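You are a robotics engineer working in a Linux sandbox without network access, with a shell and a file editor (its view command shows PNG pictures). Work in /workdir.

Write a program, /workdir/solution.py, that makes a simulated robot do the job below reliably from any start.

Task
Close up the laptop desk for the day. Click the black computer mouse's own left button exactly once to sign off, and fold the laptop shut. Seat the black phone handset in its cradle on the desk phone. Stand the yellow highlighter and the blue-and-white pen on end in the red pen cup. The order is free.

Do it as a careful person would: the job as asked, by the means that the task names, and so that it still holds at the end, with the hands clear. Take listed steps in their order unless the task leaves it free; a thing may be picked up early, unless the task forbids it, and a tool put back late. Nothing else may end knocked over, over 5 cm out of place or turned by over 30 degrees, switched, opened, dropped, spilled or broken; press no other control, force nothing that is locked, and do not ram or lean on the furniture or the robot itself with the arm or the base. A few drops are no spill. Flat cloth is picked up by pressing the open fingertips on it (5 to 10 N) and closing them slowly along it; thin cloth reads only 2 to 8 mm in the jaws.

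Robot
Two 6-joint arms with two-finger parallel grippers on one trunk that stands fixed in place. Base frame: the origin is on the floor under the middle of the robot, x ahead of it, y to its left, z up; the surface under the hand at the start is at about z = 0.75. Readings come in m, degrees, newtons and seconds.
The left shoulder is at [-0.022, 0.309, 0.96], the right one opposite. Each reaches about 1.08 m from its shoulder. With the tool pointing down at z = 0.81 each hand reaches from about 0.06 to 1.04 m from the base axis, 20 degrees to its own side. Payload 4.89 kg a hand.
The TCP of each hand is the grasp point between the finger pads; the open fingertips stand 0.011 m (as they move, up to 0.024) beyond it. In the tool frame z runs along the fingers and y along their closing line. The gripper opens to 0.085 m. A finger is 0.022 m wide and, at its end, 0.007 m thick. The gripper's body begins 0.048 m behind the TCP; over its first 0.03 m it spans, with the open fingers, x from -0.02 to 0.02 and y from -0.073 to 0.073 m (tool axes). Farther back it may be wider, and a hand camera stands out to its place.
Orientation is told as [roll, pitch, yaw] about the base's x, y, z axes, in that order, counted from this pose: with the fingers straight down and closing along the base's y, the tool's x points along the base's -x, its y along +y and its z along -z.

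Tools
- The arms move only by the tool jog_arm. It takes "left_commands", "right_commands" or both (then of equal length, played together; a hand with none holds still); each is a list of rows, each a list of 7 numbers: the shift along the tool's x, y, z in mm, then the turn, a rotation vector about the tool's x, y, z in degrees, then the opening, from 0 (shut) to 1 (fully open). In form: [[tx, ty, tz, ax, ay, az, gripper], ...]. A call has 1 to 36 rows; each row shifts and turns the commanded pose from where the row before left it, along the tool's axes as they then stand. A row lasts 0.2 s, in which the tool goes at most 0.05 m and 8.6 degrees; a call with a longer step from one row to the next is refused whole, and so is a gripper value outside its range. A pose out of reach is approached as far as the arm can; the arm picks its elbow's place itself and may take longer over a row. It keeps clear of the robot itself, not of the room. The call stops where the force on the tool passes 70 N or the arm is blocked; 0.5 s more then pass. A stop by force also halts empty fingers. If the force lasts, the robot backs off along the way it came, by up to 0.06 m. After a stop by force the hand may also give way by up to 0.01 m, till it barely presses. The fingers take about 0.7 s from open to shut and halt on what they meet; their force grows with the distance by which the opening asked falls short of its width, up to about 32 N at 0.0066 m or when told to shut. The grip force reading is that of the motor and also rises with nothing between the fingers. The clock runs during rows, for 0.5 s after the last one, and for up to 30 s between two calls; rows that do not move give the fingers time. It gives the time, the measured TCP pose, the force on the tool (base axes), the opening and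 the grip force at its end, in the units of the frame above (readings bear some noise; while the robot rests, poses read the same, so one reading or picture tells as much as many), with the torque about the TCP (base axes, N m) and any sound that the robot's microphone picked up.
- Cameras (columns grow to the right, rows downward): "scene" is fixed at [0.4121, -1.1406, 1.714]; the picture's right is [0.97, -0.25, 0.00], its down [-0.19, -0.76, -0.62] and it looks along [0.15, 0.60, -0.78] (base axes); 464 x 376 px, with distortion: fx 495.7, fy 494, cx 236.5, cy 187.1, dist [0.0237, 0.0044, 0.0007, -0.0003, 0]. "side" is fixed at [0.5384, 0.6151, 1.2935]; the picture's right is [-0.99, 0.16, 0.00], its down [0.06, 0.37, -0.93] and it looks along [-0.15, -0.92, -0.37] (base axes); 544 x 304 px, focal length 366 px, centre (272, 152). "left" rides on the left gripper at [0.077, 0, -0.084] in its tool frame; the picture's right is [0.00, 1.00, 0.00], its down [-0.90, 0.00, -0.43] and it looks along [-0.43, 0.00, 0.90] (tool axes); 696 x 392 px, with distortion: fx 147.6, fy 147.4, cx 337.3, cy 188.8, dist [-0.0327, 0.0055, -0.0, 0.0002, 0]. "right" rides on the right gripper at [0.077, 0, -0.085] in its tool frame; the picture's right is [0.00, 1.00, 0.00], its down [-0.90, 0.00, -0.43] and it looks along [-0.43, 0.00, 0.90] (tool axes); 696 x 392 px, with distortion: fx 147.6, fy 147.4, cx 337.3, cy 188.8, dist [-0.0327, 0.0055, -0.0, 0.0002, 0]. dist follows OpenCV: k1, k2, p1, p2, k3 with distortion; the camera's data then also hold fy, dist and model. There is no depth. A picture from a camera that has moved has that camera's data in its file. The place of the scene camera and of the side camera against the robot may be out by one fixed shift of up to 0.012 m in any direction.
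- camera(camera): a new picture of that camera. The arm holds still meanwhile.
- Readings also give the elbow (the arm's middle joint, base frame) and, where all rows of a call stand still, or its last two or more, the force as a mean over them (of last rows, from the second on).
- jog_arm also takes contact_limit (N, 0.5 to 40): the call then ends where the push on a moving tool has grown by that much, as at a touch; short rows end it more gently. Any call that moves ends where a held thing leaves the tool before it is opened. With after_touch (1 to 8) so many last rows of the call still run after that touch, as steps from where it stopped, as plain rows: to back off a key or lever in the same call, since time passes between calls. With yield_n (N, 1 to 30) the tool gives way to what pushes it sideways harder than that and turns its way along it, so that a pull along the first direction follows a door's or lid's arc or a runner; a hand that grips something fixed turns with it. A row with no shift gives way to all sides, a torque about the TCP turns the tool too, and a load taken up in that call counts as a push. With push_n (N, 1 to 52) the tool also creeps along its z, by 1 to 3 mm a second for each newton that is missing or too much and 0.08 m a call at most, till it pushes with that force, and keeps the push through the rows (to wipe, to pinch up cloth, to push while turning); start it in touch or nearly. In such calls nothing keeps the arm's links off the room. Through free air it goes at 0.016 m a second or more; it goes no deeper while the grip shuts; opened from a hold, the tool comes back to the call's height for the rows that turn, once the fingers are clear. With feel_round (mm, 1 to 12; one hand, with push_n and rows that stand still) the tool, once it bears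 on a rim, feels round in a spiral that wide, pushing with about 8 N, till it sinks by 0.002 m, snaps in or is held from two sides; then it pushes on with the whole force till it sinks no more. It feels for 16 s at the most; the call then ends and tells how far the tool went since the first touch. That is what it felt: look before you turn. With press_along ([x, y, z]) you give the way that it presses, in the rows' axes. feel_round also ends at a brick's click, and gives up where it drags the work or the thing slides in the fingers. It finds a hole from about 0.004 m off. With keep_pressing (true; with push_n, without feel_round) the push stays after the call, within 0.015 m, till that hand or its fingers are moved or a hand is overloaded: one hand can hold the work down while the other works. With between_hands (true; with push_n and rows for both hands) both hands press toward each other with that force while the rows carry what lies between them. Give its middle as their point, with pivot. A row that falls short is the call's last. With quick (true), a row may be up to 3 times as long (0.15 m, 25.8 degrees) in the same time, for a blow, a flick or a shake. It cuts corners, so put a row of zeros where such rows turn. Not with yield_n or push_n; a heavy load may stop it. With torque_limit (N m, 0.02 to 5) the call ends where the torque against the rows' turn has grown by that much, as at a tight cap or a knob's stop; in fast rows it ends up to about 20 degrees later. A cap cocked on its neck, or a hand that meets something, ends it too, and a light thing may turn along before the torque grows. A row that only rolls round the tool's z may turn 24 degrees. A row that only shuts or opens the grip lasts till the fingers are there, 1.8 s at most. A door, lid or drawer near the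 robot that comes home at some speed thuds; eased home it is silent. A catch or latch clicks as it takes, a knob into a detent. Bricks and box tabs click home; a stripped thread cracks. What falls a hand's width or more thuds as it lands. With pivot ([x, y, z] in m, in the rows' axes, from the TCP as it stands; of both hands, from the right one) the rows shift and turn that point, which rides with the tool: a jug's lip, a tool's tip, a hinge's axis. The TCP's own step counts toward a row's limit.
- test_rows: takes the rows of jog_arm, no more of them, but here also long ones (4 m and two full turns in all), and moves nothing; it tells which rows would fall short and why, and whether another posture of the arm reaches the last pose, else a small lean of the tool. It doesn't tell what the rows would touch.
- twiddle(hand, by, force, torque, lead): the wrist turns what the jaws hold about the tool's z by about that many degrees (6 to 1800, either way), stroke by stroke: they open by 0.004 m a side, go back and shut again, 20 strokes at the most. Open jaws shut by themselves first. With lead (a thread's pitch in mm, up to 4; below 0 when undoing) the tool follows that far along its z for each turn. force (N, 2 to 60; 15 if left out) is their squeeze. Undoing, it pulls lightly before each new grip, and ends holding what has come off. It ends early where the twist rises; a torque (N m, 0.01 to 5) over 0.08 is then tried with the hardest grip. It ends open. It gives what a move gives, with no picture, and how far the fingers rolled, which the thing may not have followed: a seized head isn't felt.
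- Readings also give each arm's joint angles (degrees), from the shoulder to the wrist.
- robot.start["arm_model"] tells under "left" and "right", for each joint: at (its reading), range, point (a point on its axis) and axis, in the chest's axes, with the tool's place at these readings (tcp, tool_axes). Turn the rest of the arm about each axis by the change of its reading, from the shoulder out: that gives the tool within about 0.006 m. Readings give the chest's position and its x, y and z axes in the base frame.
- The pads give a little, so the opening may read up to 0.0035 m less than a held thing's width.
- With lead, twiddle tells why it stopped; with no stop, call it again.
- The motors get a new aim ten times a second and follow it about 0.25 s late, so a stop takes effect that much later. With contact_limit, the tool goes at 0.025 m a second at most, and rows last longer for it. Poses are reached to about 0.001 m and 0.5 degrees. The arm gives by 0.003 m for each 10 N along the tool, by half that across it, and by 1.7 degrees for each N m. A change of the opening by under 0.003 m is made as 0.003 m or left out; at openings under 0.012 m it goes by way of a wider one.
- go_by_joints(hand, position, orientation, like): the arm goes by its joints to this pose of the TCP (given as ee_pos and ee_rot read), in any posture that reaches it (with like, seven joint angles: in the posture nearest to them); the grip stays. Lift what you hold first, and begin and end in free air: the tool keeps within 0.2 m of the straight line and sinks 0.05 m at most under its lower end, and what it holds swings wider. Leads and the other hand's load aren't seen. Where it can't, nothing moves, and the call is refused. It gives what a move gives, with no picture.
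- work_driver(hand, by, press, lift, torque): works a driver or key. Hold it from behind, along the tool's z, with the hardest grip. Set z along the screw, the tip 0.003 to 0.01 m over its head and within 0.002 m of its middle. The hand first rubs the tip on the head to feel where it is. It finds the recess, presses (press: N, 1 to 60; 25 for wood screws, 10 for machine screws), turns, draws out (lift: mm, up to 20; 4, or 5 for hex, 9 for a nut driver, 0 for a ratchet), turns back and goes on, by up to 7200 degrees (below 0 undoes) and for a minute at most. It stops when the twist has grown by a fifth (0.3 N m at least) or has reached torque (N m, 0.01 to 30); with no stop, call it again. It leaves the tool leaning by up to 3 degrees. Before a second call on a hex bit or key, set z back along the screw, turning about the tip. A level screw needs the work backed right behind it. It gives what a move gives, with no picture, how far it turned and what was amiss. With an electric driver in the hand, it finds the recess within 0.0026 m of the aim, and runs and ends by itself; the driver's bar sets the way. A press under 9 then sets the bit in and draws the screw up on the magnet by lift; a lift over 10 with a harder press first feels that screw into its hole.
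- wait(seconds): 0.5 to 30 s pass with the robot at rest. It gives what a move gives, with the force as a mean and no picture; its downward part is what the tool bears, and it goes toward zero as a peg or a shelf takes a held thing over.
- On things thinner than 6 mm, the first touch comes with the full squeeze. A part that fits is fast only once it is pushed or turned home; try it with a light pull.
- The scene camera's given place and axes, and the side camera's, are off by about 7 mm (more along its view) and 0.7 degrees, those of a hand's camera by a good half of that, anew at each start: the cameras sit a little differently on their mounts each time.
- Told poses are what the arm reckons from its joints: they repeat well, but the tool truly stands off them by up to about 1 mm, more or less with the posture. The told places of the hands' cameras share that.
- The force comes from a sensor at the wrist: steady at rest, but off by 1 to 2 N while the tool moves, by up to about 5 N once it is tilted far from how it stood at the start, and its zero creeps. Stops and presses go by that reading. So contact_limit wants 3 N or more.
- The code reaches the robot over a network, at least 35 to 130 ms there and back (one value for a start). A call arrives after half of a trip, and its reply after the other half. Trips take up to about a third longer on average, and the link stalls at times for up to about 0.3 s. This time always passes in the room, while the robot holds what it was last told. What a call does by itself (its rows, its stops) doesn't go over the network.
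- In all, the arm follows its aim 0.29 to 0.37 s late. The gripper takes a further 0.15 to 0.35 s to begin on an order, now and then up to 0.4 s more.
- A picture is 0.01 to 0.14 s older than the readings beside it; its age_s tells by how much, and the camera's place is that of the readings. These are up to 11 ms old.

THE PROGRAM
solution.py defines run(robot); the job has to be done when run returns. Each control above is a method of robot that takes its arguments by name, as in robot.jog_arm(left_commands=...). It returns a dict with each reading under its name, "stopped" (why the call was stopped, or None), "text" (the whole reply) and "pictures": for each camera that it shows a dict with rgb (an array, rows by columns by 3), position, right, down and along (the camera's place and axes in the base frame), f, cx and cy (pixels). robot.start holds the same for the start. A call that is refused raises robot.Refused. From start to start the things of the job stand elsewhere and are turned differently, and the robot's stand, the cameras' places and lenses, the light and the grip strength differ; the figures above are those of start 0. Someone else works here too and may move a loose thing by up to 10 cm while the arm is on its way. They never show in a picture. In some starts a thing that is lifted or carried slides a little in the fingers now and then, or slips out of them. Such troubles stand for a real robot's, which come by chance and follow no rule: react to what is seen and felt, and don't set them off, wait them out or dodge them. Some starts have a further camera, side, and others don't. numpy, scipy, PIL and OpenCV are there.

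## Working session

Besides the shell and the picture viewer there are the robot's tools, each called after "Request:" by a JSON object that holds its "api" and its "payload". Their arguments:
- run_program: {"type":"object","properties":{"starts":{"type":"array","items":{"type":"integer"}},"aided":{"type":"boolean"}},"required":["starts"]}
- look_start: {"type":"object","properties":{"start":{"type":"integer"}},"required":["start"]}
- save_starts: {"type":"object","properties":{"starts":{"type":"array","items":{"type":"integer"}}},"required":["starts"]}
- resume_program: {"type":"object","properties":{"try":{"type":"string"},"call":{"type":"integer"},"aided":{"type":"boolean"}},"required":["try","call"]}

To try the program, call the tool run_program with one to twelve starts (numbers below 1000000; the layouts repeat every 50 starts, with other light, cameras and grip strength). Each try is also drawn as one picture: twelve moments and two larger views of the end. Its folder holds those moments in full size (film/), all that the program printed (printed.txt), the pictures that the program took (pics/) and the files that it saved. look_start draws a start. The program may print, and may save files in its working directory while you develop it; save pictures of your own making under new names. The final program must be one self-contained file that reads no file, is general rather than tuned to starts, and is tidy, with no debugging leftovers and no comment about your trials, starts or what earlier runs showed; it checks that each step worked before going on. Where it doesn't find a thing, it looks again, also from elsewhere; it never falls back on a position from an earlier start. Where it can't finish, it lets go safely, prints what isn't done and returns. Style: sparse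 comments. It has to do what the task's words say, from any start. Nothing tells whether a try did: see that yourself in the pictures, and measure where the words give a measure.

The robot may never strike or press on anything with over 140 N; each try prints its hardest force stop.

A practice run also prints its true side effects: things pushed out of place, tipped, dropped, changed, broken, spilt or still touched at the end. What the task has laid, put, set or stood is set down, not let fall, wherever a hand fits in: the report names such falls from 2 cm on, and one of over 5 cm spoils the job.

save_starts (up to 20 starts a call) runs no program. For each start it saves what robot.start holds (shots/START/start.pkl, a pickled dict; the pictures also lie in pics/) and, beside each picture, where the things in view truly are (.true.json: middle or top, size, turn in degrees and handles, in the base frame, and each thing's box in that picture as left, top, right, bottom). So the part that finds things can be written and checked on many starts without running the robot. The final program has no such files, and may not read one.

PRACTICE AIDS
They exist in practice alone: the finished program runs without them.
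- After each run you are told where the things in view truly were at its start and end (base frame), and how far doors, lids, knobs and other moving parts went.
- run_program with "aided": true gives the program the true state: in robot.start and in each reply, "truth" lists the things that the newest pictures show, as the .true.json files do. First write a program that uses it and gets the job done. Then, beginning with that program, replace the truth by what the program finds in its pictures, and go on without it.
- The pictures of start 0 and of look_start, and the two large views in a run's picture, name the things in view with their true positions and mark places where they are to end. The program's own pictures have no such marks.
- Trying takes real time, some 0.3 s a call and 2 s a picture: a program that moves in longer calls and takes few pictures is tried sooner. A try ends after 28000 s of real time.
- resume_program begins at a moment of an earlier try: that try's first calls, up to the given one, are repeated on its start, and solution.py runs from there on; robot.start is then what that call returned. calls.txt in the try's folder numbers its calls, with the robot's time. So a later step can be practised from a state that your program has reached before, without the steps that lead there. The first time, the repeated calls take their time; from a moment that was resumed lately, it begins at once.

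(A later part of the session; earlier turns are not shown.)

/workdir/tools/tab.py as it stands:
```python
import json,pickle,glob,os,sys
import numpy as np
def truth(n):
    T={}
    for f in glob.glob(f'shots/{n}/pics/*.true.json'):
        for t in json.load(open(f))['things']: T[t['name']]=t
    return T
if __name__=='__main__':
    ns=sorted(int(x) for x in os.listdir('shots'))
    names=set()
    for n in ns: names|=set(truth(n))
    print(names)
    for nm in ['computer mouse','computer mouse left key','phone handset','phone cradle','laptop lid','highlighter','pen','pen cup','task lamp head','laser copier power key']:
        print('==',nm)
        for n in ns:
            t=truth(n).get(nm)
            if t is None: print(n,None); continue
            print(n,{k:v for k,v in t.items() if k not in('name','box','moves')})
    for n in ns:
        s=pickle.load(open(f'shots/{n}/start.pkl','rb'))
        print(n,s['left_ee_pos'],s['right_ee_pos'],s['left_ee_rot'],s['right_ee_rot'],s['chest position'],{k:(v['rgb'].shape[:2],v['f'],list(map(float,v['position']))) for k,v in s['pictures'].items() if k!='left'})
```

```bash
cd /workdir && ls && cat src/core.py
```

```text
exp
pics
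runs
shots
solution.py
src
start0
tools
v
"""Closes up the laptop desk with the right arm: mouse click, laptop lid, handset, highlighter and pen."""
from itertools import combinations, product

import cv2
import numpy as np
from scipy.optimize import least_squares, minimize
from scipy.spatial.transform import Rotation

X, Y, UP = np.eye(3)
DESK = 0.75
norm = np.linalg.norm


class Setback(Exception):
    """A step did not work and may be tried again."""


# ---------------------------------------------------------------- poses

def turn(axis, degrees):
    return Rotation.from_rotvec(np.radians(degrees) * np.asarray(axis, float)).as_matrix()


def level(degrees):
    return turn(UP, degrees)[:, 0]


def bearing(v):
    return np.degrees(np.arctan2(v[1], v[0]))


def pose(R=np.eye(3), p=(0, 0, 0)):
    T = np.eye(4)
    T[:3, :3], T[:3, 3] = R, p
    return T


def placed(x, y, z, yaw):
    return pose(turn(UP, yaw), (x, y, z))


def shifted(T, v):
    T = T.copy()
    T[..., :3, 3] += v
    return T


def apply(T, points):
    return np.asarray(points) @ T[:3, :3].T + T[:3, 3]


def pointing(heading, tilt=0, roll=0):
    """Tool axes with the fingers tilted from straight down toward the heading."""
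    return turn(UP, heading) @ turn(Y, 180 - tilt) @ turn(UP, roll)


def line(A, B, step=0.02, swing=4.0):
    spin = Rotation.from_matrix(A[:3, :3].T @ B[:3, :3]).as_rotvec()
    n = int(np.ceil(max(norm(B[:3, 3] - A[:3, 3]) / step, np.degrees(norm(spin)) / swing, 1)))
    s = np.linspace(0, 1, n + 1)[:, None]
    path = shifted(np.repeat(A[None], n + 1, 0), s * (B[:3, 3] - A[:3, 3]))
    path[:, :3, :3] = A[:3, :3] @ Rotation.from_rotvec(s * spin).as_matrix()
    return path


def sweep(A, B, bulge, long_way):
    """From A to B, turning about the vertical by the short or the long way, and bowed out by bulge."""
    q = Rotation.from_matrix(B[:3, :3] @ A[:3, :3].T).as_quat(canonical=True)
    yaw = 2 * np.arctan2(q[2], q[3])
    lean = Rotation.from_matrix(turn(UP, -np.degrees(yaw)) @ B[:3, :3] @ A[:3, :3].T).as_rotvec()
    yaw -= long_way * np.copysign(2 * np.pi, yaw)
    way = B[:3, 3] - A[:3, 3]
    n = int(np.ceil(max((norm(way) + np.pi * norm(bulge)) / 0.02, np.degrees(np.hypot(yaw, norm(lean))) / 4, 1)))
    s = np.linspace(0, 1, n + 1)[:, None]
    path = shifted(np.repeat(A[None], n + 1, 0), s * way + np.sin(np.pi * s) * bulge)
    path[:, :3, :3] = (Rotation.from_rotvec(s * yaw * UP) * Rotation.from_rotvec(s * lean)).as_matrix() @ A[:3, :3]
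    return path


# ---------------------------------------------------------------- shapes

class Box:
    def __init__(self, frame, low, high):
        low, high = np.array(low, float), np.array(high, float)
        self.inverse = np.linalg.inv(frame @ pose(p=(low + high) / 2))
        self.half = (high - low) / 2

    def distance(self, points):
        d = abs(apply(self.inverse, points)) - self.half
        return norm(np.maximum(d, 0), axis=-1) + np.minimum(d.max(-1), 0)


class Cup:
    FLOOR, RIM, FOOT_RADIUS, RIM_RADIUS = DESK + 0.007, DESK + 0.105, 0.030, 0.0417

    def __init__(self, xy, hollow=False):
        self.xy, self.hollow = np.array(xy[:2]), hollow

    @classmethod
    def radius(cls, z):
        return np.interp(z, (DESK, cls.RIM), (cls.FOOT_RADIUS, cls.RIM_RADIUS))

    def distance(self, points):
        out = norm(points[..., :2] - self.xy, axis=-1) - self.radius(points[..., 2])
        out = abs(out) if self.hollow else np.maximum(out, 0)
        return np.hypot(out, np.maximum(points[..., 2] - self.RIM, 0)) - 0.0015


def balls(T, half, radius):
    """Spheres that fill a box."""
    ticks = [np.linspace(radius - h, h - radius, int(np.ceil(max(h - radius, 0) / radius)) + 1) for h in half]
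    centres = apply(T, list(product(*ticks)))
    return np.c_[centres, np.full(len(centres), radius)]


# ---------------------------------------------------------------- the arm

FULL_WIDTH = 0.085
UPPER_ARM, FOREARM, ARM_OFFSET, WRIST, HAND = 0.425, 0.392, 0.134, 0.1, 0.242
JOINT_LOW = np.array([-150, -80, 8, -55, 15, -172])
JOINT_HIGH = np.array([150, 100, 160, 262, 165, 172])


def fingertip(width):
    """How far the fingertips stand beyond the TCP."""
    return np.sqrt(0.0575 ** 2 - (width / 2 - 0.0055) ** 2) - 0.033


def hand_balls(width):
    a, e = width / 2, fingertip(width)
    knuckle = 0.8 * (1 - width / FULL_WIDTH) - 0.12
    crank = np.array([0.0306 + 0.0317 * np.cos(knuckle), -0.0835 + 0.0317 * np.sin(knuckle)])
    outer, inner = np.array([a + 0.0257, e - 0.051]), np.array([a + 0.0077, e - 0.0445])
    side = [(x, a + 0.0035, e - d, 0.0037) for x in (-0.0078, 0.0078) for d in (0.003, 0.012, 0.021, 0.030)]
    side += [(x, *(inner + s * (outer - inner)), 0.007) for x in (-0.007, 0.007) for s in (0, 0.5, 1)]
    side += [(x, *(outer + s * (crank - outer)), 0.009) for x in (-0.006, 0.006) for s in (0.35, 0.7, 1)]
    side += [(x, *(inner + s * ((0.013, -0.078) - inner)), 0.007) for x in (-0.013, 0.013) for s in (0, 0.35, 0.7)]
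    side += [(0, 0.018, -0.085, 0.027), (-0.04, 0.007, -0.092, 0.016), (-0.04, 0.007, -0.11, 0.016)]
    middle = [(0, 0, z, 0.041) for z in (-0.115, -0.14, -0.165)] + [(0, 0, z, 0.046) for z in (-0.195, -0.225, -0.255)]
    middle += [(0.083, 0, -0.099, 0.026), (0.055, 0, -0.11, 0.014)]
    return np.vstack([side, np.array(side) * (1, -1, 1, 1), middle])


def solve_joints(T, base):
    """Joint angles and link spheres of the elbow-up posture for a batch of tool poses."""
    z = T[:, :3, 2]
    w = T[:, :3, 3] - HAND * z - base
    pan = np.arctan2(w[:, 1], w[:, 0]) - np.arcsin(ARM_OFFSET / np.maximum(norm(w[:, :2], axis=1), ARM_OFFSET))
    ahead = np.stack([np.cos(pan), np.sin(pan), 0 * pan], 1)
    left = np.cross(UP, ahead)
    pitch = np.arctan2(-(z * ahead).sum(1), -z[:, 2])
    link = np.cos(pitch)[:, None] * ahead - np.sin(pitch)[:, None] * UP
    end = w - WRIST * link - ARM_OFFSET * left
    bend = np.arccos(np.clip(((end ** 2).sum(1) - UPPER_ARM ** 2 - FOREARM ** 2) / (2 * UPPER_ARM * FOREARM), -1, 1))
    lift = np.arctan2((end * ahead).sum(1), end[:, 2]) - np.arctan2(FOREARM * np.sin(bend),
                                                                    UPPER_ARM + FOREARM * np.cos(bend))
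    roll = np.arctan2((T[:, :3, 1] * link).sum(1), -(T[:, :3, 0] * link).sum(1))
    yaw = np.arccos(np.clip((z * left).sum(1), -1, 1))
    q = np.degrees(np.stack([pan, lift, bend, lift + bend - pitch, yaw, roll], 1))
    q[:, 3] = (q[:, 3] + 76) % 360 - 76
    elbow = UPPER_ARM * (np.sin(lift)[:, None] * ahead + np.cos(lift)[:, None] * UP)
    parts = [(elbow * s + 0.138 * left, 0.06) for s in np.linspace(0, 1, 8)]
    parts += [(elbow + s * left, 0.065) for s in (0.07, 0)]
    parts += [(elbow + (end - elbow) * s + 0.007 * left, 0.047) for s in np.linspace(0.12, 0.88, 7)]
    parts += [(end + s * left, 0.048) for s in (-0.01, 0.03, 0.07)]
    parts += [(w - s * link, 0.046) for s in (0.115, 0.08, 0.04)]
    return q, np.stack([c for c, _ in parts], 1) + base, np.array([r for _, r in parts])


class Arm:
    """The right arm, with the obstacles that it has to keep clear of."""

    def __init__(self, robot):
        self.robot, self.reply = robot, robot.start
        self.base = np.add(robot.start["chest position"], robot.start["arm_model"]["right"]["point"][0])
        self.opening = FULL_WIDTH
        self.load = np.zeros((0, 4))
        self.obstacles = {
            "stand": [Box(pose(), (-0.3, -0.65, 0), (0.2, 0.65, 0.8)), Box(pose(), (-0.2, -0.06, 0), (0.04, 0.06, 2))],
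            "desk": [Box(pose(), (-1, -2, 0), (2, 2, DESK))]}

    @property
    def pose(self):
        return self.pose_of("right")

    @property
    def force(self):
        return np.array(self.reply["right_ft_force"])

    @property
    def width(self):
        return self.reply["right_width"]

    def pose_of(self, hand):
        R = Rotation.from_euler("xyz", self.reply[hand + "_ee_rot"], degrees=True).as_matrix()
        return pose(R @ pointing(0), self.reply[hand + "_ee_pos"])

    def clearance(self, T, opening=None, load=None, ignore=(), extra=()):
        """Free room at each tool pose; being 5 degrees from a joint's limit counts as 1 cm."""
        T = np.asarray(T)
        hand = np.vstack([hand_balls(self.opening if opening is None else opening),
                          self.load if load is None else load])
        q, links, link_radii = solve_joints(T, self.base)
        room = 0.002 * np.minimum(q - JOINT_LOW, JOINT_HIGH - q).min(1)
        ok = room > 0
        centres = np.concatenate([hand[:, :3] @ T[ok, :3, :3].transpose(0, 2, 1) + T[ok, None, :3, 3], links[ok]], 1)
        radii = np.r_[hand[:, 3], link_radii]
        shapes = [s for name, group in self.obstacles.items() if name not in ignore for s in group] + list(extra)
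        for shape in shapes:
            room[ok] = np.minimum(room[ok], (shape.distance(centres) - radii).min(1))
        low = np.nonzero(hand[:, 2] > -0.17)[0]
        own = np.concatenate([links[ok, :19], np.broadcast_to(self.base - 0.08 * UP, (ok.sum(), 1, 3))], 1)
        gaps = norm(centres[:, low, None] - own[:, None], axis=3) - hand[low, 3, None] - np.r_[link_radii[:19], 0.09]
        room[ok] = np.minimum(room[ok], gaps.min((1, 2), initial=1) - 0.005)
        return room

    def path_clearance(self, path, **options):
        if len(path) > 1 and abs(np.diff(solve_joints(path, self.base)[0], axis=0)).max() > 25:
            return -1
        return self.clearance(path, **options).min()

    def effort(self, T):
        """The largest joint move that leads to each pose."""
        return abs(solve_joints(np.asarray(T), self.base)[0] - solve_joints(self.pose[None], self.base)[0]).max(1)

    def route(self, goal, start=None, **options):
        """The lowest clear path to the goal, or None."""
        start = self.pose if start is None else start
        ends = self.clearance([start, goal], **options)
        if ends[1] < 0.002:
            return None
        best, best_room = None, min(0.006, ends.min() - 0.001)
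        low = min(start[2, 3], goal[2, 3])
        ways = [(rise, bulge) for rise in (0, 0.04, 0.08, 0.13, 0.19, 0.26)
                for bulge in [0 * X] + [r * level(a) for r in (0.06, 0.13) for a in range(0, 360, 60)]]
        for rise, bulge in sorted(ways, key=lambda way: way[0] + 0.6 * norm(way[1])):
            A, B = (shifted(T, max(low + rise - T[2, 3], 0) * UP) for T in (start, goal))
            for long_way in (False, True):
                path = np.concatenate([line(start, A)[:-1], sweep(A, B, bulge, long_way), line(B, goal)[1:]])
                room = self.path_clearance(path, **options)
                if room >= min(0.018, ends.min() - 0.001):
                    return path
                if room > best_room:
                    best, best_room = path, room
        return best

    def jog(self, rows, hand="right", **options):
        """Plays rows of shifts and turns; false if a call was stopped."""
        grip = self.opening / FULL_WIDTH if hand == "right" else 1
        rows = [[float(v) for v in (*row, grip)] for row in rows]
        for i in range(0, len(rows), 36):
            self.reply = self.robot.jog_arm(**{hand + "_commands": rows[i:i + 36]}, **options)
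            if self.reply["stopped"]:
                return False
        return True

    def follow(self, path, hand="right", **options):
        steps = np.linalg.inv(path[:-1]) @ path[1:]
        spins = Rotation.from_matrix(steps[:, :3, :3]).as_rotvec(degrees=True)
        return self.jog(np.c_[1000 * steps[:, :3, 3], spins], hand, **options)

    def move(self, goal, step=0.02, **options):
        return self.follow(line(self.pose, goal, step), **options)

    def travel(self, goal):
        path = self.route(goal)
        if path is None:
            raise Setback("no clear way")
        if not self.follow(path[np.r_[0:len(path) - 1:2, -1]]):
            raise Setback("stopped on the way: " + self.reply["stopped"])
        if norm(self.pose[:3, 3] - goal[:3, 3]) > 0.01:
            raise Setback("the arm fell short")

    def settle(self, goal):
        for _ in range(2):
            if norm(self.pose[:3, 3] - goal[:3, 3]) > 0.0008:
                self.move(goal)

    def feel(self, shift, limit, step=0.001):
        """Moves by shift till a touch; true if there was one."""
        return not self.move(shifted(self.pose, shift), step, contact_limit=limit)

    def grip(self, opening):
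        self.opening = opening
        self.jog([[0] * 6])
```

```bash
cd /workdir && cat src/job.py && cat src/fake_eye.py && cat tools/mock.py
```

```text
# ---------------------------------------------------------------- the job

class Stick:
    """A long thing. Its frame has z along it toward its head and y across its wider side."""

    def __init__(self, name, size, colour=None, mark=0):
        self.name, self.half, self.colour, self.mark = name, np.array(size) / 2, colour, mark

    def box(self, T):
        return Box(T, -self.half, self.half)

    def balls(self, T):
        return balls(T, self.half, min(self.half[0], 0.007))


HANDSET = Stick("handset", (0.026, 0.046, 0.150))
HIGHLIGHTER = Stick("highlighter", (0.016, 0.024, 0.081), "yellow", 0.052)
PEN = Stick("pen", (0.0095, 0.0095, 0.140), "blue", 0.048)
POCKET_FLOOR, POCKET_RIM = 0.012, 0.042
LID_LENGTH, HINGE = 0.22, np.array([0.109, 0, 0.024])


def furniture(room):
    """What stands round the work, in the frame of the copier's front left foot."""
    desk = room @ placed(0, 0, 0, 50)
    return {
        "copier": [Box(room, (0, -0.39, 0), (0.36, 0, 0.275)), Box(room, (-0.025, -0.33, 0), (0, -0.06, 0.12)),
                   Box(room, (-0.043, -0.365, 0.2), (0, -0.02, 0.258)), Box(room, (0, -0.39, 0.27), (0.35, -0.02, 0.345))],
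        "wall": [Box(desk, (0.365, -1, 0), (1, 2, 1)), Box(desk, (0.22, -1, 0.56), (1, 2, 1))],
        "lamp": [Box(desk, (-0.02, 0.09, 0.565), (0.4, 0.165, 0.7))],
        "plant": [Box(desk, (0.23, -0.35, 0), (0.4, -0.15, 0.55))],
        "keyboard": [Box(desk @ placed(-0.037, 0.393, 0, 17), (0, 0, 0), (0.155, 0.45, 0.025))],
        "stapler": [Box(desk @ placed(-0.24, -0.035, 0, 35), (-0.08, -0.02, 0), (0.08, 0.02, 0.06))],
        "cables": [Box(desk, (0.12, 0.44, 0), (0.34, 0.72, 0.035))]}


def lid_frame(laptop, angle):
    """Origin on the hinge, -x along the lid, z out of its back."""
    return laptop @ pose(turn(Y, angle), HINGE)


def side_grasps(stick, T, tilts, depths):
    """Tool poses, in the frame of a lying stick, that take it near one end with a corner of the pads."""
    for sign, tilt, depth in product((1, -1), tilts, depths):
        along = -sign * T[:3, 2]
        across = np.cross(UP, along)
        width = 2 * abs(across @ T[:3, :3]) @ stick.half
        height = 2 * abs(T[2, :3]) @ stick.half
        if stick is PEN:
            width, height, depth = 2 * stick.half[0], 2 * stick.half[0], depth + (sign < 0) * 0.012
        R = pointing(bearing(along), tilt, 180)
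        corner = T[:3, 3] - along * (stick.half[2] - depth) + (0.001 - height / 2) * UP
        yield np.linalg.inv(T) @ pose(R, corner - R @ (-0.011, 0, fingertip(width))), width, sign, tilt, depth


def top_grasps(T, tilts):
    """Tool poses, in the frame of the standing handset, that take it by its upper end."""
    for (yaw, width), tilt in product(((0, 0.046), (180, 0.046), (90, 0.026), (-90, 0.026)), tilts):
        R = pointing(bearing(T[:3, 0]) + yaw, tilt)
        pad = T[:3, 3] + (HANDSET.half[2] - 0.019) * UP
        yield np.linalg.inv(T) @ pose(R, pad - R @ (0, 0, fingertip(width) - 0.017)), width, np.sign(T[2, 2]), tilt


def on_end(grasp, sign, half, heading, lean, foot):
    """The tool pose that stands a held stick on foot, with its top leaning away from the hand."""
    up = grasp[2, :3] * sign
    flat = Z_TOOL - up * up[2] if abs(up[2]) < 0.999 else -X
    flat = flat / norm(flat)
    R = turn(UP, heading) @ turn(Y, lean) @ np.array([flat, np.cross(up, flat), up])
    return pose(R, foot - R @ apply(np.linalg.inv(grasp), -sign * half[2] * UP))


Z_TOOL = UP


class Job:
    def __init__(self, robot):
        self.robot, self.arm = robot, Arm(robot)
        self.eye = Eye(robot, self.arm)
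        self.clicked = False

    # ------------------------------------------------------------ looking

    def park_left_arm(self):
        self.arm.follow(line(self.arm.pose_of("left"), pose(pointing(0), (0.42, 0.48, 1.2)), 0.04), hand="left")

    def survey(self):
        self.arm.move(shifted(self.arm.pose, [0.43, -0.52, 1.12] - self.arm.pose[:3, 3]), 0.04)
        for x, y, z, heading, tilt in SURVEY:
            self.arm.follow(line(self.arm.pose, pose(pointing(heading, tilt), (x, y, z)), 0.04, 8))
            self.eye.look("survey")
        self.eye.calibrate()
        self.arm.obstacles.update(furniture(self.eye.room()))
        self.note_laptop()
        self.note_phone()
        self.note_mouse()
        self.note_cup()
        for stick in (HANDSET, HIGHLIGHTER, PEN):
            self.note_stick(stick)

    def view(self, target, distance, zenith, headings, tag):
        """Takes a picture of the target from the first of these headings that can be reached."""
        for extra, heading in product((0, 0.04, 0.08), headings):
            R = pointing(heading, zenith - 10)
            camera = target - (distance + extra) * pointing(heading, zenith)[:, 2]
            goal = pose(R, camera - R @ (0.077, 0, -0.084))
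            if self.arm.clearance([goal])[0] > 0.02 and self.arm.route(goal) is not None:
                self.arm.travel(goal)
                return self.eye.look(tag)

    def note_laptop(self):
        self.laptop, self.lid_angle = self.eye.laptop()
        self.arm.obstacles["laptop"] = [Box(self.laptop, (-0.11, -0.175, 0), (0.115, 0.175, 0.018))]
        self.arm.obstacles["lid"] = [Box(lid_frame(self.laptop, self.lid_angle), (-LID_LENGTH, -0.175, -0.006),
                                         (0, 0.175, 0.006))]

    def note_phone(self):
        self.phone = self.eye.phone()
        self.arm.obstacles["cradle"] = [Box(self.phone, (-0.088, -0.03, 0), (0.076, 0.03, POCKET_RIM))]
        self.arm.obstacles["phone"] = [Box(self.phone, (-0.088, -0.14, 0), (0.08, -0.032, 0.055)),
                                       Box(self.phone, (-0.04, -0.14, 0), (0.08, -0.032, 0.075)),
                                       Box(self.phone, (0.01, -0.14, 0), (0.08, -0.032, 0.092))]

    def note_mouse(self):
        self.mouse = self.eye.mouse()
        self.arm.obstacles["mouse"] = [Box(self.mouse, (-0.053, -0.031, 0), (0.053, 0.031, 0.038))]

    def note_cup(self):
        self.cup = self.eye.cup()
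        self.arm.obstacles["cup"] = [Cup(self.cup)]

    def note_stick(self, stick):
        T = self.eye.stick(stick)
        self.arm.obstacles[stick.name] = [stick.box(T)]
        return T

    # ------------------------------------------------------------ mouse

    def click_mouse(self):
        arm = self.arm
        yaw = bearing(self.mouse[:3, 0])
        for heading in (yaw - 110, yaw + 110, yaw):
            self.view(apply(self.mouse, (0, 0, 0.02)), 0.19, 20, (heading, heading + 25, heading - 25), "mouse")
        self.note_mouse()
        hover = shifted(self.mouse @ pose(pointing(0), (0.043, 0.019, 0.031 + fingertip(0))), 0.03 * UP)
        arm.opening = 0
        arm.travel(hover)
        self.eye.look("mouse hover")
        self.note_mouse()
        hover = shifted(self.mouse @ pose(pointing(0), (0.043, 0.019, 0.031 + fingertip(0))), 0.03 * UP)
        arm.travel(hover)
        arm.move(shifted(hover, -0.022 * UP))
        arm.settle(shifted(hover, -0.022 * UP))
        arm.jog([[0, 0, 1.5, 0, 0, 0]] * 12 + [[0, 0, -10, 0, 0, 0]] * 3, contact_limit=4, after_touch=3)
        print("mouse:", arm.reply["stopped"], arm.reply.get("heard"), arm.reply["text"][:400])
        self.clicked = "click" in arm.reply["text"]
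        arm.move(shifted(hover, 0.02 * UP))

    # ------------------------------------------------------------ laptop

    def lid_stroke(self, offset, R):
        tips = np.array(list(product((-0.011, 0.011), (-0.007, 0.007), (fingertip(0),)))) @ R.T
        spots = [(self.lid_angle + 7, 0.245), (self.lid_angle + 7, 0.22)]
        spots += [(a, 0.195) for a in np.linspace(self.lid_angle + 7, 1, int(self.lid_angle / 1.5) + 5)]
        path = []
        for angle, radius in spots:
            lid = lid_frame(self.laptop, angle)
            behind = 0.006 - (tips @ lid[:3, 2]).min()
            path.append(pose(R, apply(lid, (-radius, offset, behind - (tips[:, :].mean(0) @ lid[:3, 2]) * -1))
                             - tips.mean(0)))

    def close_laptop(self):
        arm = self.arm
        arm.opening = 0
        yaw = bearing(self.laptop[:3, 0])
        options = []
        for offset, tilt, roll in product(np.arange(-0.12, 0.13, 0.03), (5, 15, 22), (0, 90, -90)):
            path = self.lid_stroke(offset, pointing(yaw, tilt, roll))
            room = arm.path_clearance(path[::3], ignore=("lid", "laptop", "desk"))
            if room > 0.008:
                options.append((min(room, 0.035) - 0.08 * abs(offset) - 0.0001 * abs(roll) - 0.0005 * abs(tilt - 15), path))
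        for _, path in sorted(options, key=lambda o: -o[0])[:6]:
            if arm.route(path[0]) is not None:
                break
        else:
            raise Setback("no room to fold the lid")
        arm.travel(path[0])
        arm.move(path[2], contact_limit=8)
        arm.follow(path[2:], contact_limit=30)
        print("lid", arm.reply["stopped"], arm.force)
        touched = arm.feel(-0.012 * UP, 7)
        print("lid", touched, arm.force, arm.pose[:3, 3] - path[-1][:3, 3])
        arm.move(shifted(arm.pose, 0.08 * UP))
        self.eye.look("laptop shut")
        self.note_laptop()

    # ------------------------------------------------------------ carrying

    def pick(self, stick, T, grasp, width):
        """Takes the stick at T; the hand ends just above where it was."""
        arm = self.arm
        goal = T @ grasp
        standing = abs(T[2, 2]) > 0.7
        arm.opening = min(FULL_WIDTH, width + 0.024)
        arm.travel(shifted(goal, 0.06 * UP))
        self.eye.look(stick.name + " hover")
        now = self.note_stick(stick)
        if norm(apply(now, np.outer((1, -1), stick.half * UP)) - apply(T, np.outer((1, -1), stick.half * UP)), axis=1).max() > 0.004:
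            raise Setback("the %s has moved" % stick.name)
        above = 0 if standing else 0.006
        if not arm.move(shifted(goal, above * UP), 0.005, contact_limit=5):
            arm.move(shifted(goal, 0.06 * UP))
            raise Setback("the fingers met something")
        arm.settle(shifted(goal, above * UP))
        if not standing:
            touched = arm.feel(-0.012 * UP, 3)
            print("touch", touched, arm.force, (arm.pose[:3, 3] - goal[:3, 3]).round(4))
            extension = (fingertip(width) - fingertip(arm.opening)) * -goal[2, 2]
            arm.jog([[*(1000 * (extension + 0.0007 + max(arm.force[2], 0) * 0.00025) * goal[2, :3]), 0, 0, 0]])
        self.eye.look(stick.name + " open")
        arm.grip(0)
        print("grip", arm.width, arm.reply["right_finger_force"], arm.force, (arm.pose[:3, 3] - goal[:3, 3]).round(4))
        self.eye.look(stick.name + " shut")
        grasp = np.linalg.inv(T) @ arm.pose
        held = arm.move(shifted(arm.pose, 0.06 * UP))
        self.eye.look(stick.name + " lifted")
        if not held or abs(arm.width - width + 0.0015) > 0.004:
            raise Setback("lost the %s: %s %s" % (stick.name, arm.reply["stopped"], arm.width))
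        del arm.obstacles[stick.name]
        arm.load = stick.balls(np.linalg.inv(grasp))
        return grasp

    def release(self, width, away):
        arm = self.arm
        arm.grip(min(FULL_WIDTH, width))
        arm.load = arm.load[:0]
        arm.move(shifted(arm.pose, away), 0.01)

    # ------------------------------------------------------------ handset

    def seat_handset(self):
        arm = self.arm
        arm.opening = FULL_WIDTH
        self.view(apply(self.phone, (0, -0.05, 0.05)), 0.27, 40, [bearing(self.phone[:3, 0]) + d for d in (0, -15, 15)], "phone")
        self.note_phone()
        T = self.note_stick(HANDSET)
        for heading in (-140, -60, 30):
            self.view(T[:3, 3], 0.26, 25, (heading, heading + 25, heading - 25), "handset")
        T = self.note_stick(HANDSET)
        options = []
        for grasp, width, sign, tilt in top_grasps(T, (20, 27, 34, 42, 50)):
            if width < 0.04:
                continue
            goal = T @ grasp
            load = HANDSET.balls(np.linalg.inv(grasp))
            seat = on_end(grasp, sign, HANDSET.half, bearing(self.phone[:3, 0]), 0, apply(self.phone, POCKET_FLOOR * UP))
            rooms = [arm.path_clearance(line(goal, shifted(goal, 0.06 * UP)), opening=width + 0.024, ignore=("handset",)),
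                     arm.path_clearance(line(seat, shifted(seat, 0.06 * UP)), opening=width + 0.02, ignore=("handset",))]
            print(tilt, np.round(rooms, 3))
            if min(rooms) > 0.008:
                options.append((min(*rooms, 0.025) - 0.0004 * abs(tilt - 30), grasp, width, sign, seat, load))
        for _, grasp, width, sign, seat, load in sorted(options, key=lambda o: -o[0]):
            if arm.route(shifted(seat, 0.045 * UP), shifted(T @ grasp, 0.06 * UP), opening=width, load=load, ignore=("handset",)) is not None:
                break
        else:
            raise Setback("no grasp leads to the cradle")
        grasp = self.pick(HANDSET, T, grasp, width)
        seat = on_end(grasp, sign, HANDSET.half, bearing(self.phone[:3, 0]), 0, apply(self.phone, POCKET_FLOOR * UP))
        arm.travel(shifted(seat, 0.05 * UP - 0.05 * self.phone[:3, 0]))
        self.eye.look("cradle before")
        arm.move(shifted(seat, 0.038 * UP))
        arm.settle(shifted(seat, 0.038 * UP))
        self.eye.look("cradle over")
        touched = arm.feel(-0.044 * UP, 4, 0.0015)
        print("seat", touched, arm.force, (arm.pose[:3, 3] - seat[:3, 3]).round(4), arm.reply["stopped"])
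        self.eye.look("cradle in")
        if arm.pose[2, 3] > seat[2, 3] + 0.015:
            raise Setback("not in the pocket")
        arm.jog([[*(1000 * max(arm.force[2] - 1, 0) * 0.00025 * seat[2, :3]), 0, 0, 0]])
        self.release(width + 0.02, 0.06 * UP)
        arm.obstacles["handset"] = [HANDSET.box(self.phone @ pose(p=(POCKET_FLOOR + 0.075) * UP))]
        self.eye.look("cradle after")

    # ------------------------------------------------------------ pens

    def cup_places(self, stick, grasp, width, sign, headings, others):
        """Scores and tool poses at which the held stick is let go in the cup."""
        arm = self.arm
        lean = 14
        load = stick.balls(np.linalg.inv(grasp))
        drops = np.array([0, 0.003, 0.006, 0.009, 0.012, 0.03, 0.06])
        places = []
        for heading, out in product(headings, (0.004, 0.010)):
            foot = np.r_[self.cup[:2], Cup.FLOOR + stick.half[0] * np.sin(np.radians(lean))] + out * level(heading)
            places.append((heading, on_end(grasp, sign, stick.half, heading, lean, foot)))
        poses = [shifted(T, d * UP) for _, T in places for d in drops]
        ignore = ("cup", "desk", "pen", "highlighter")
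        rooms = arm.clearance(poses, width + 0.008, load, ignore, [Cup(self.cup, True)] + others).reshape(len(places), -1)
        wide = arm.clearance(poses, width + 0.008, load[:0], ("cup", "pen", "highlighter")).reshape(len(places), -1).min(1)
        for (heading, T), room, far in zip(places, rooms, wide):
            fits = np.nonzero(np.minimum.accumulate(room[::-1])[::-1][:5] > 0.002)[0]
            if len(fits) and far > 0.012:
                drop = drops[fits[0]]
                yield min(far, 0.03) - 1.5 * drop + 2 * min(room[fits[0]:].min(), 0.006), shifted(T, drop * UP), drop, heading

    def stand_in_cup(self, stick):
        arm = self.arm
        arm.opening = FULL_WIDTH
        self.view(np.r_[self.cup[:2], Cup.RIM], 0.2, 0, (-150, 150, -90, 90, 0), "cup")
        self.note_cup()
        T = self.note_stick(stick)
        self.view(T[:3, 3], 0.22, 10, (0, 45, -45, 90, -90), stick.name)
        T = self.note_stick(stick)
        others = self.in_cup
        options = []
        tilts, depths = ((40, 50, 60), (0.014,)) if stick is HIGHLIGHTER else ((20, 30, 40), (0.022,))
        for grasp, width, sign, tilt, depth in side_grasps(stick, T, tilts, depths):
            goal = T @ grasp
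            room = arm.path_clearance(line(goal, shifted(goal, 0.06 * UP)), opening=width + 0.024, ignore=(stick.name, "desk"))
            places = list(self.cup_places(stick, grasp, width, sign, range(0, 360, 20), others)) if room > 0.006 else []
            if places:
                swing = abs(solve_joints(np.array([p[1] for p in places]), arm.base)[0] - solve_joints(goal[None], arm.base)[0]).max(1)
                options += [(p[0] + min(room, 0.025) + 0.008 * sign - 0.0001 * s, grasp, width, sign, p, tilt) for p, s in zip(places, swing)]
        for score, grasp, width, sign, (_, place, drop, heading), tilt in sorted(options, key=lambda o: -o[0])[:12]:
            load = stick.balls(np.linalg.inv(grasp))
            if arm.route(shifted(place, (0.125 - drop) * UP), shifted(T @ grasp, 0.06 * UP), opening=width, load=load, ignore=(stick.name,)) is not None:
                break
        else:
            raise Setback("no grasp leads to the cup")
        print(stick.name, "tilt", tilt, "sign", sign, "drop", drop, "heading", heading, len(options))
        self.pick(stick, T, grasp, width)
        arm.travel(shifted(place, (0.125 - drop) * UP))
        self.eye.look("cup over")
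        before = self.cup
        self.note_cup()
        place = shifted(place, np.r_[(self.cup - before)[:2], 0])
        arm.move(shifted(place, (0.125 - drop) * UP))
        touched = not arm.move(shifted(place, 0.015 * UP), 0.005, contact_limit=3) or arm.feel(-(0.015 + (0 if drop else 0.002)) * UP, 3)
        print("cup", touched, arm.force, (arm.pose[:3, 3] - place[:3, 3]).round(4), arm.reply["stopped"])
        self.eye.look("cup in")
        self.in_cup = others + [stick.box(place @ np.linalg.inv(grasp))]
        self.release(width + 0.008, 0.05 * UP - 0.02 * place[:3, 2])
        arm.obstacles[stick.name] = self.in_cup[-1:]
        self.eye.look("cup after")

    def run(self):
        self.in_cup = []
        self.park_left_arm()
        self.survey()
        for step in (self.click_mouse, self.close_laptop, self.seat_handset,
                     lambda: self.stand_in_cup(HIGHLIGHTER), lambda: self.stand_in_cup(PEN)):
            for _ in range(2):
                try:
                    step()
                    break
                except Setback as trouble:
                    print("SETBACK", trouble)
                    self.eye.look("setback")
                    if self.arm.opening == 0 and self.arm.width > 0.004:
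                        return
                    self.arm.load = self.arm.load[:0]
        self.arm.opening = FULL_WIDTH
        self.view(np.r_[self.cup[:2], Cup.RIM], 0.24, 0, (-150, 150, -90, 90, 0), "cup end")


SURVEY = ((0.45, -0.56, 1.04, 0, 0), (0.55, -0.52, 1.04, -15, 35), (0.52, -0.46, 1.04, -85, 25),
          (0.44, -0.28, 1.04, -140, 25), (0.46, -0.12, 1.04, 0, 0), (0.48, -0.3, 1.04, 70, 25))


def run(robot):
    Job(robot).run()


import pickle
class Eye:
    def __init__(s, robot, arm):
        s.robot, s.arm, s.T, s.n = robot, arm, {}, 0
        s.take(robot.start)
        for k in ('jog_arm', 'camera'):
            s.wrap(k)
    def wrap(s, k):
        f = getattr(s.robot, k)
        def g(**a):
            r = f(**a); s.take(r)
            if r['stopped'] and 'contact_limit' not in a: print('  STOP', r['stopped'])
            return r
        setattr(s.robot, k, g)
    def take(s, r):
        for t in r.get('truth') or []:
            o = s.T.get(t['name']); c = lambda t: np.array(t.get('centre', t.get('top')))
            if o is not None and norm(c(o) - c(t)) > 0.004 and t['name'] != 'laptop lid' and not len(s.arm.load) and 'cap' not in t['name']:
                print('  moved', t['name'], c(o), '->', c(t), o.get('yaw'), t.get('yaw'), t.get('tilt'), 'tcp', r.get('right_ee_pos'), r.get('time'))
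            s.T[t['name']] = t
    def look(s, tag):
        r = s.robot.camera(camera='right'); p = dict(r['pictures']['right'])
        p.update(pose=s.arm.pose, width=s.arm.width, truth=dict(s.T), tag=tag); p.pop('rgb'); s.n += 1
        pickle.dump(p, open('%02d_%s.pkl' % (s.n, tag.replace(' ', '_')), 'wb'))
        return p
    def calibrate(s): pass
    def room(s): return s.phone() @ placed(-0.185, -0.141, 0, 0)
    def phone(s): t = s.T['phone cradle']; return placed(*t['top'][:2], DESK, t['yaw'] + 90)
    def laptop(s): t = s.T['laptop lid']; return placed(t['pivot'][0] - 0.109, t['centre'][1], DESK, 0), t['now']
    def mouse(s):
        l, r = (np.array(s.T['computer mouse %s key' % k]['centre']) for k in ('left', 'right'))
        t = s.T.get('computer mouse'); yaw = t['yaw'] + 90 if t else 30
        c = t['centre'] if t else (l + r) / 2 - 0.0258 * level(yaw)
        return placed(c[0], c[1], 0.753, yaw)
    def cup(s): return np.array(s.T['pen cup']['centre'])
    def stick(s, k):
        t = s.T[{'handset': 'phone handset'}.get(k.name, k.name)]
        if k is HANDSET:
            if t['tilt'] > 10: raise Setback('handset lies %s' % t)
            return placed(*t['centre'], t['yaw'] + 90)
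        head = level(t['yaw'] + 180) if k is HIGHLIGHTER else level(t['yaw'] - 90)
        return pose(np.c_[UP, np.cross(head, UP), head], np.array(t['centre']) - head * (0.004 if k is HIGHLIGHTER else 0))
"""kinematic stand-in for the robot: checks planning offline"""
import sys,pickle,time,numpy as np; sys.path.insert(0,'tools')
from tab import truth
from scipy.spatial.transform import Rotation as Rot
R0=np.diag([-1.,1,-1])
class Mock:
    def __init__(s,n):
        s.start=pickle.load(open(f'/workdir/shots/{n}/start.pkl','rb')); s.start['truth']=list(truth(n).values()); s.r=dict(s.start); s.r.pop('truth'); s.rows=0
    def camera(s,camera): return dict(stopped=None,pictures={camera:dict(rgb=0)})
    def jog_arm(s,**k):
        r=dict(s.r)
        for h in('left','right'):
            rows=k.get(h+'_commands')
            if not rows: continue
            p=np.array(r[h+'_ee_pos']); R=Rot.from_euler('xyz',r[h+'_ee_rot'],degrees=True).as_matrix()@R0
            for w in rows:
                assert np.linalg.norm(w[:3])<=50 and np.linalg.norm(w[3:6])<=8.6,w
                p=p+R@w[:3]/1000; R=R@Rot.from_rotvec(w[3:6],degrees=True).as_matrix(); s.rows+=1
            r[h+'_ee_pos']=list(p); r[h+'_ee_rot']=list(Rot.from_matrix(R@R0).as_euler('xyz',degrees=True))
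            g=rows[-1][6]*.085
            if h=='right':
                if g>0: r['right_width']=g
                elif len(rows)==1 and not any(rows[0]): r['right_width']=r['right_width']-.0245
        s.r=r; return r
```

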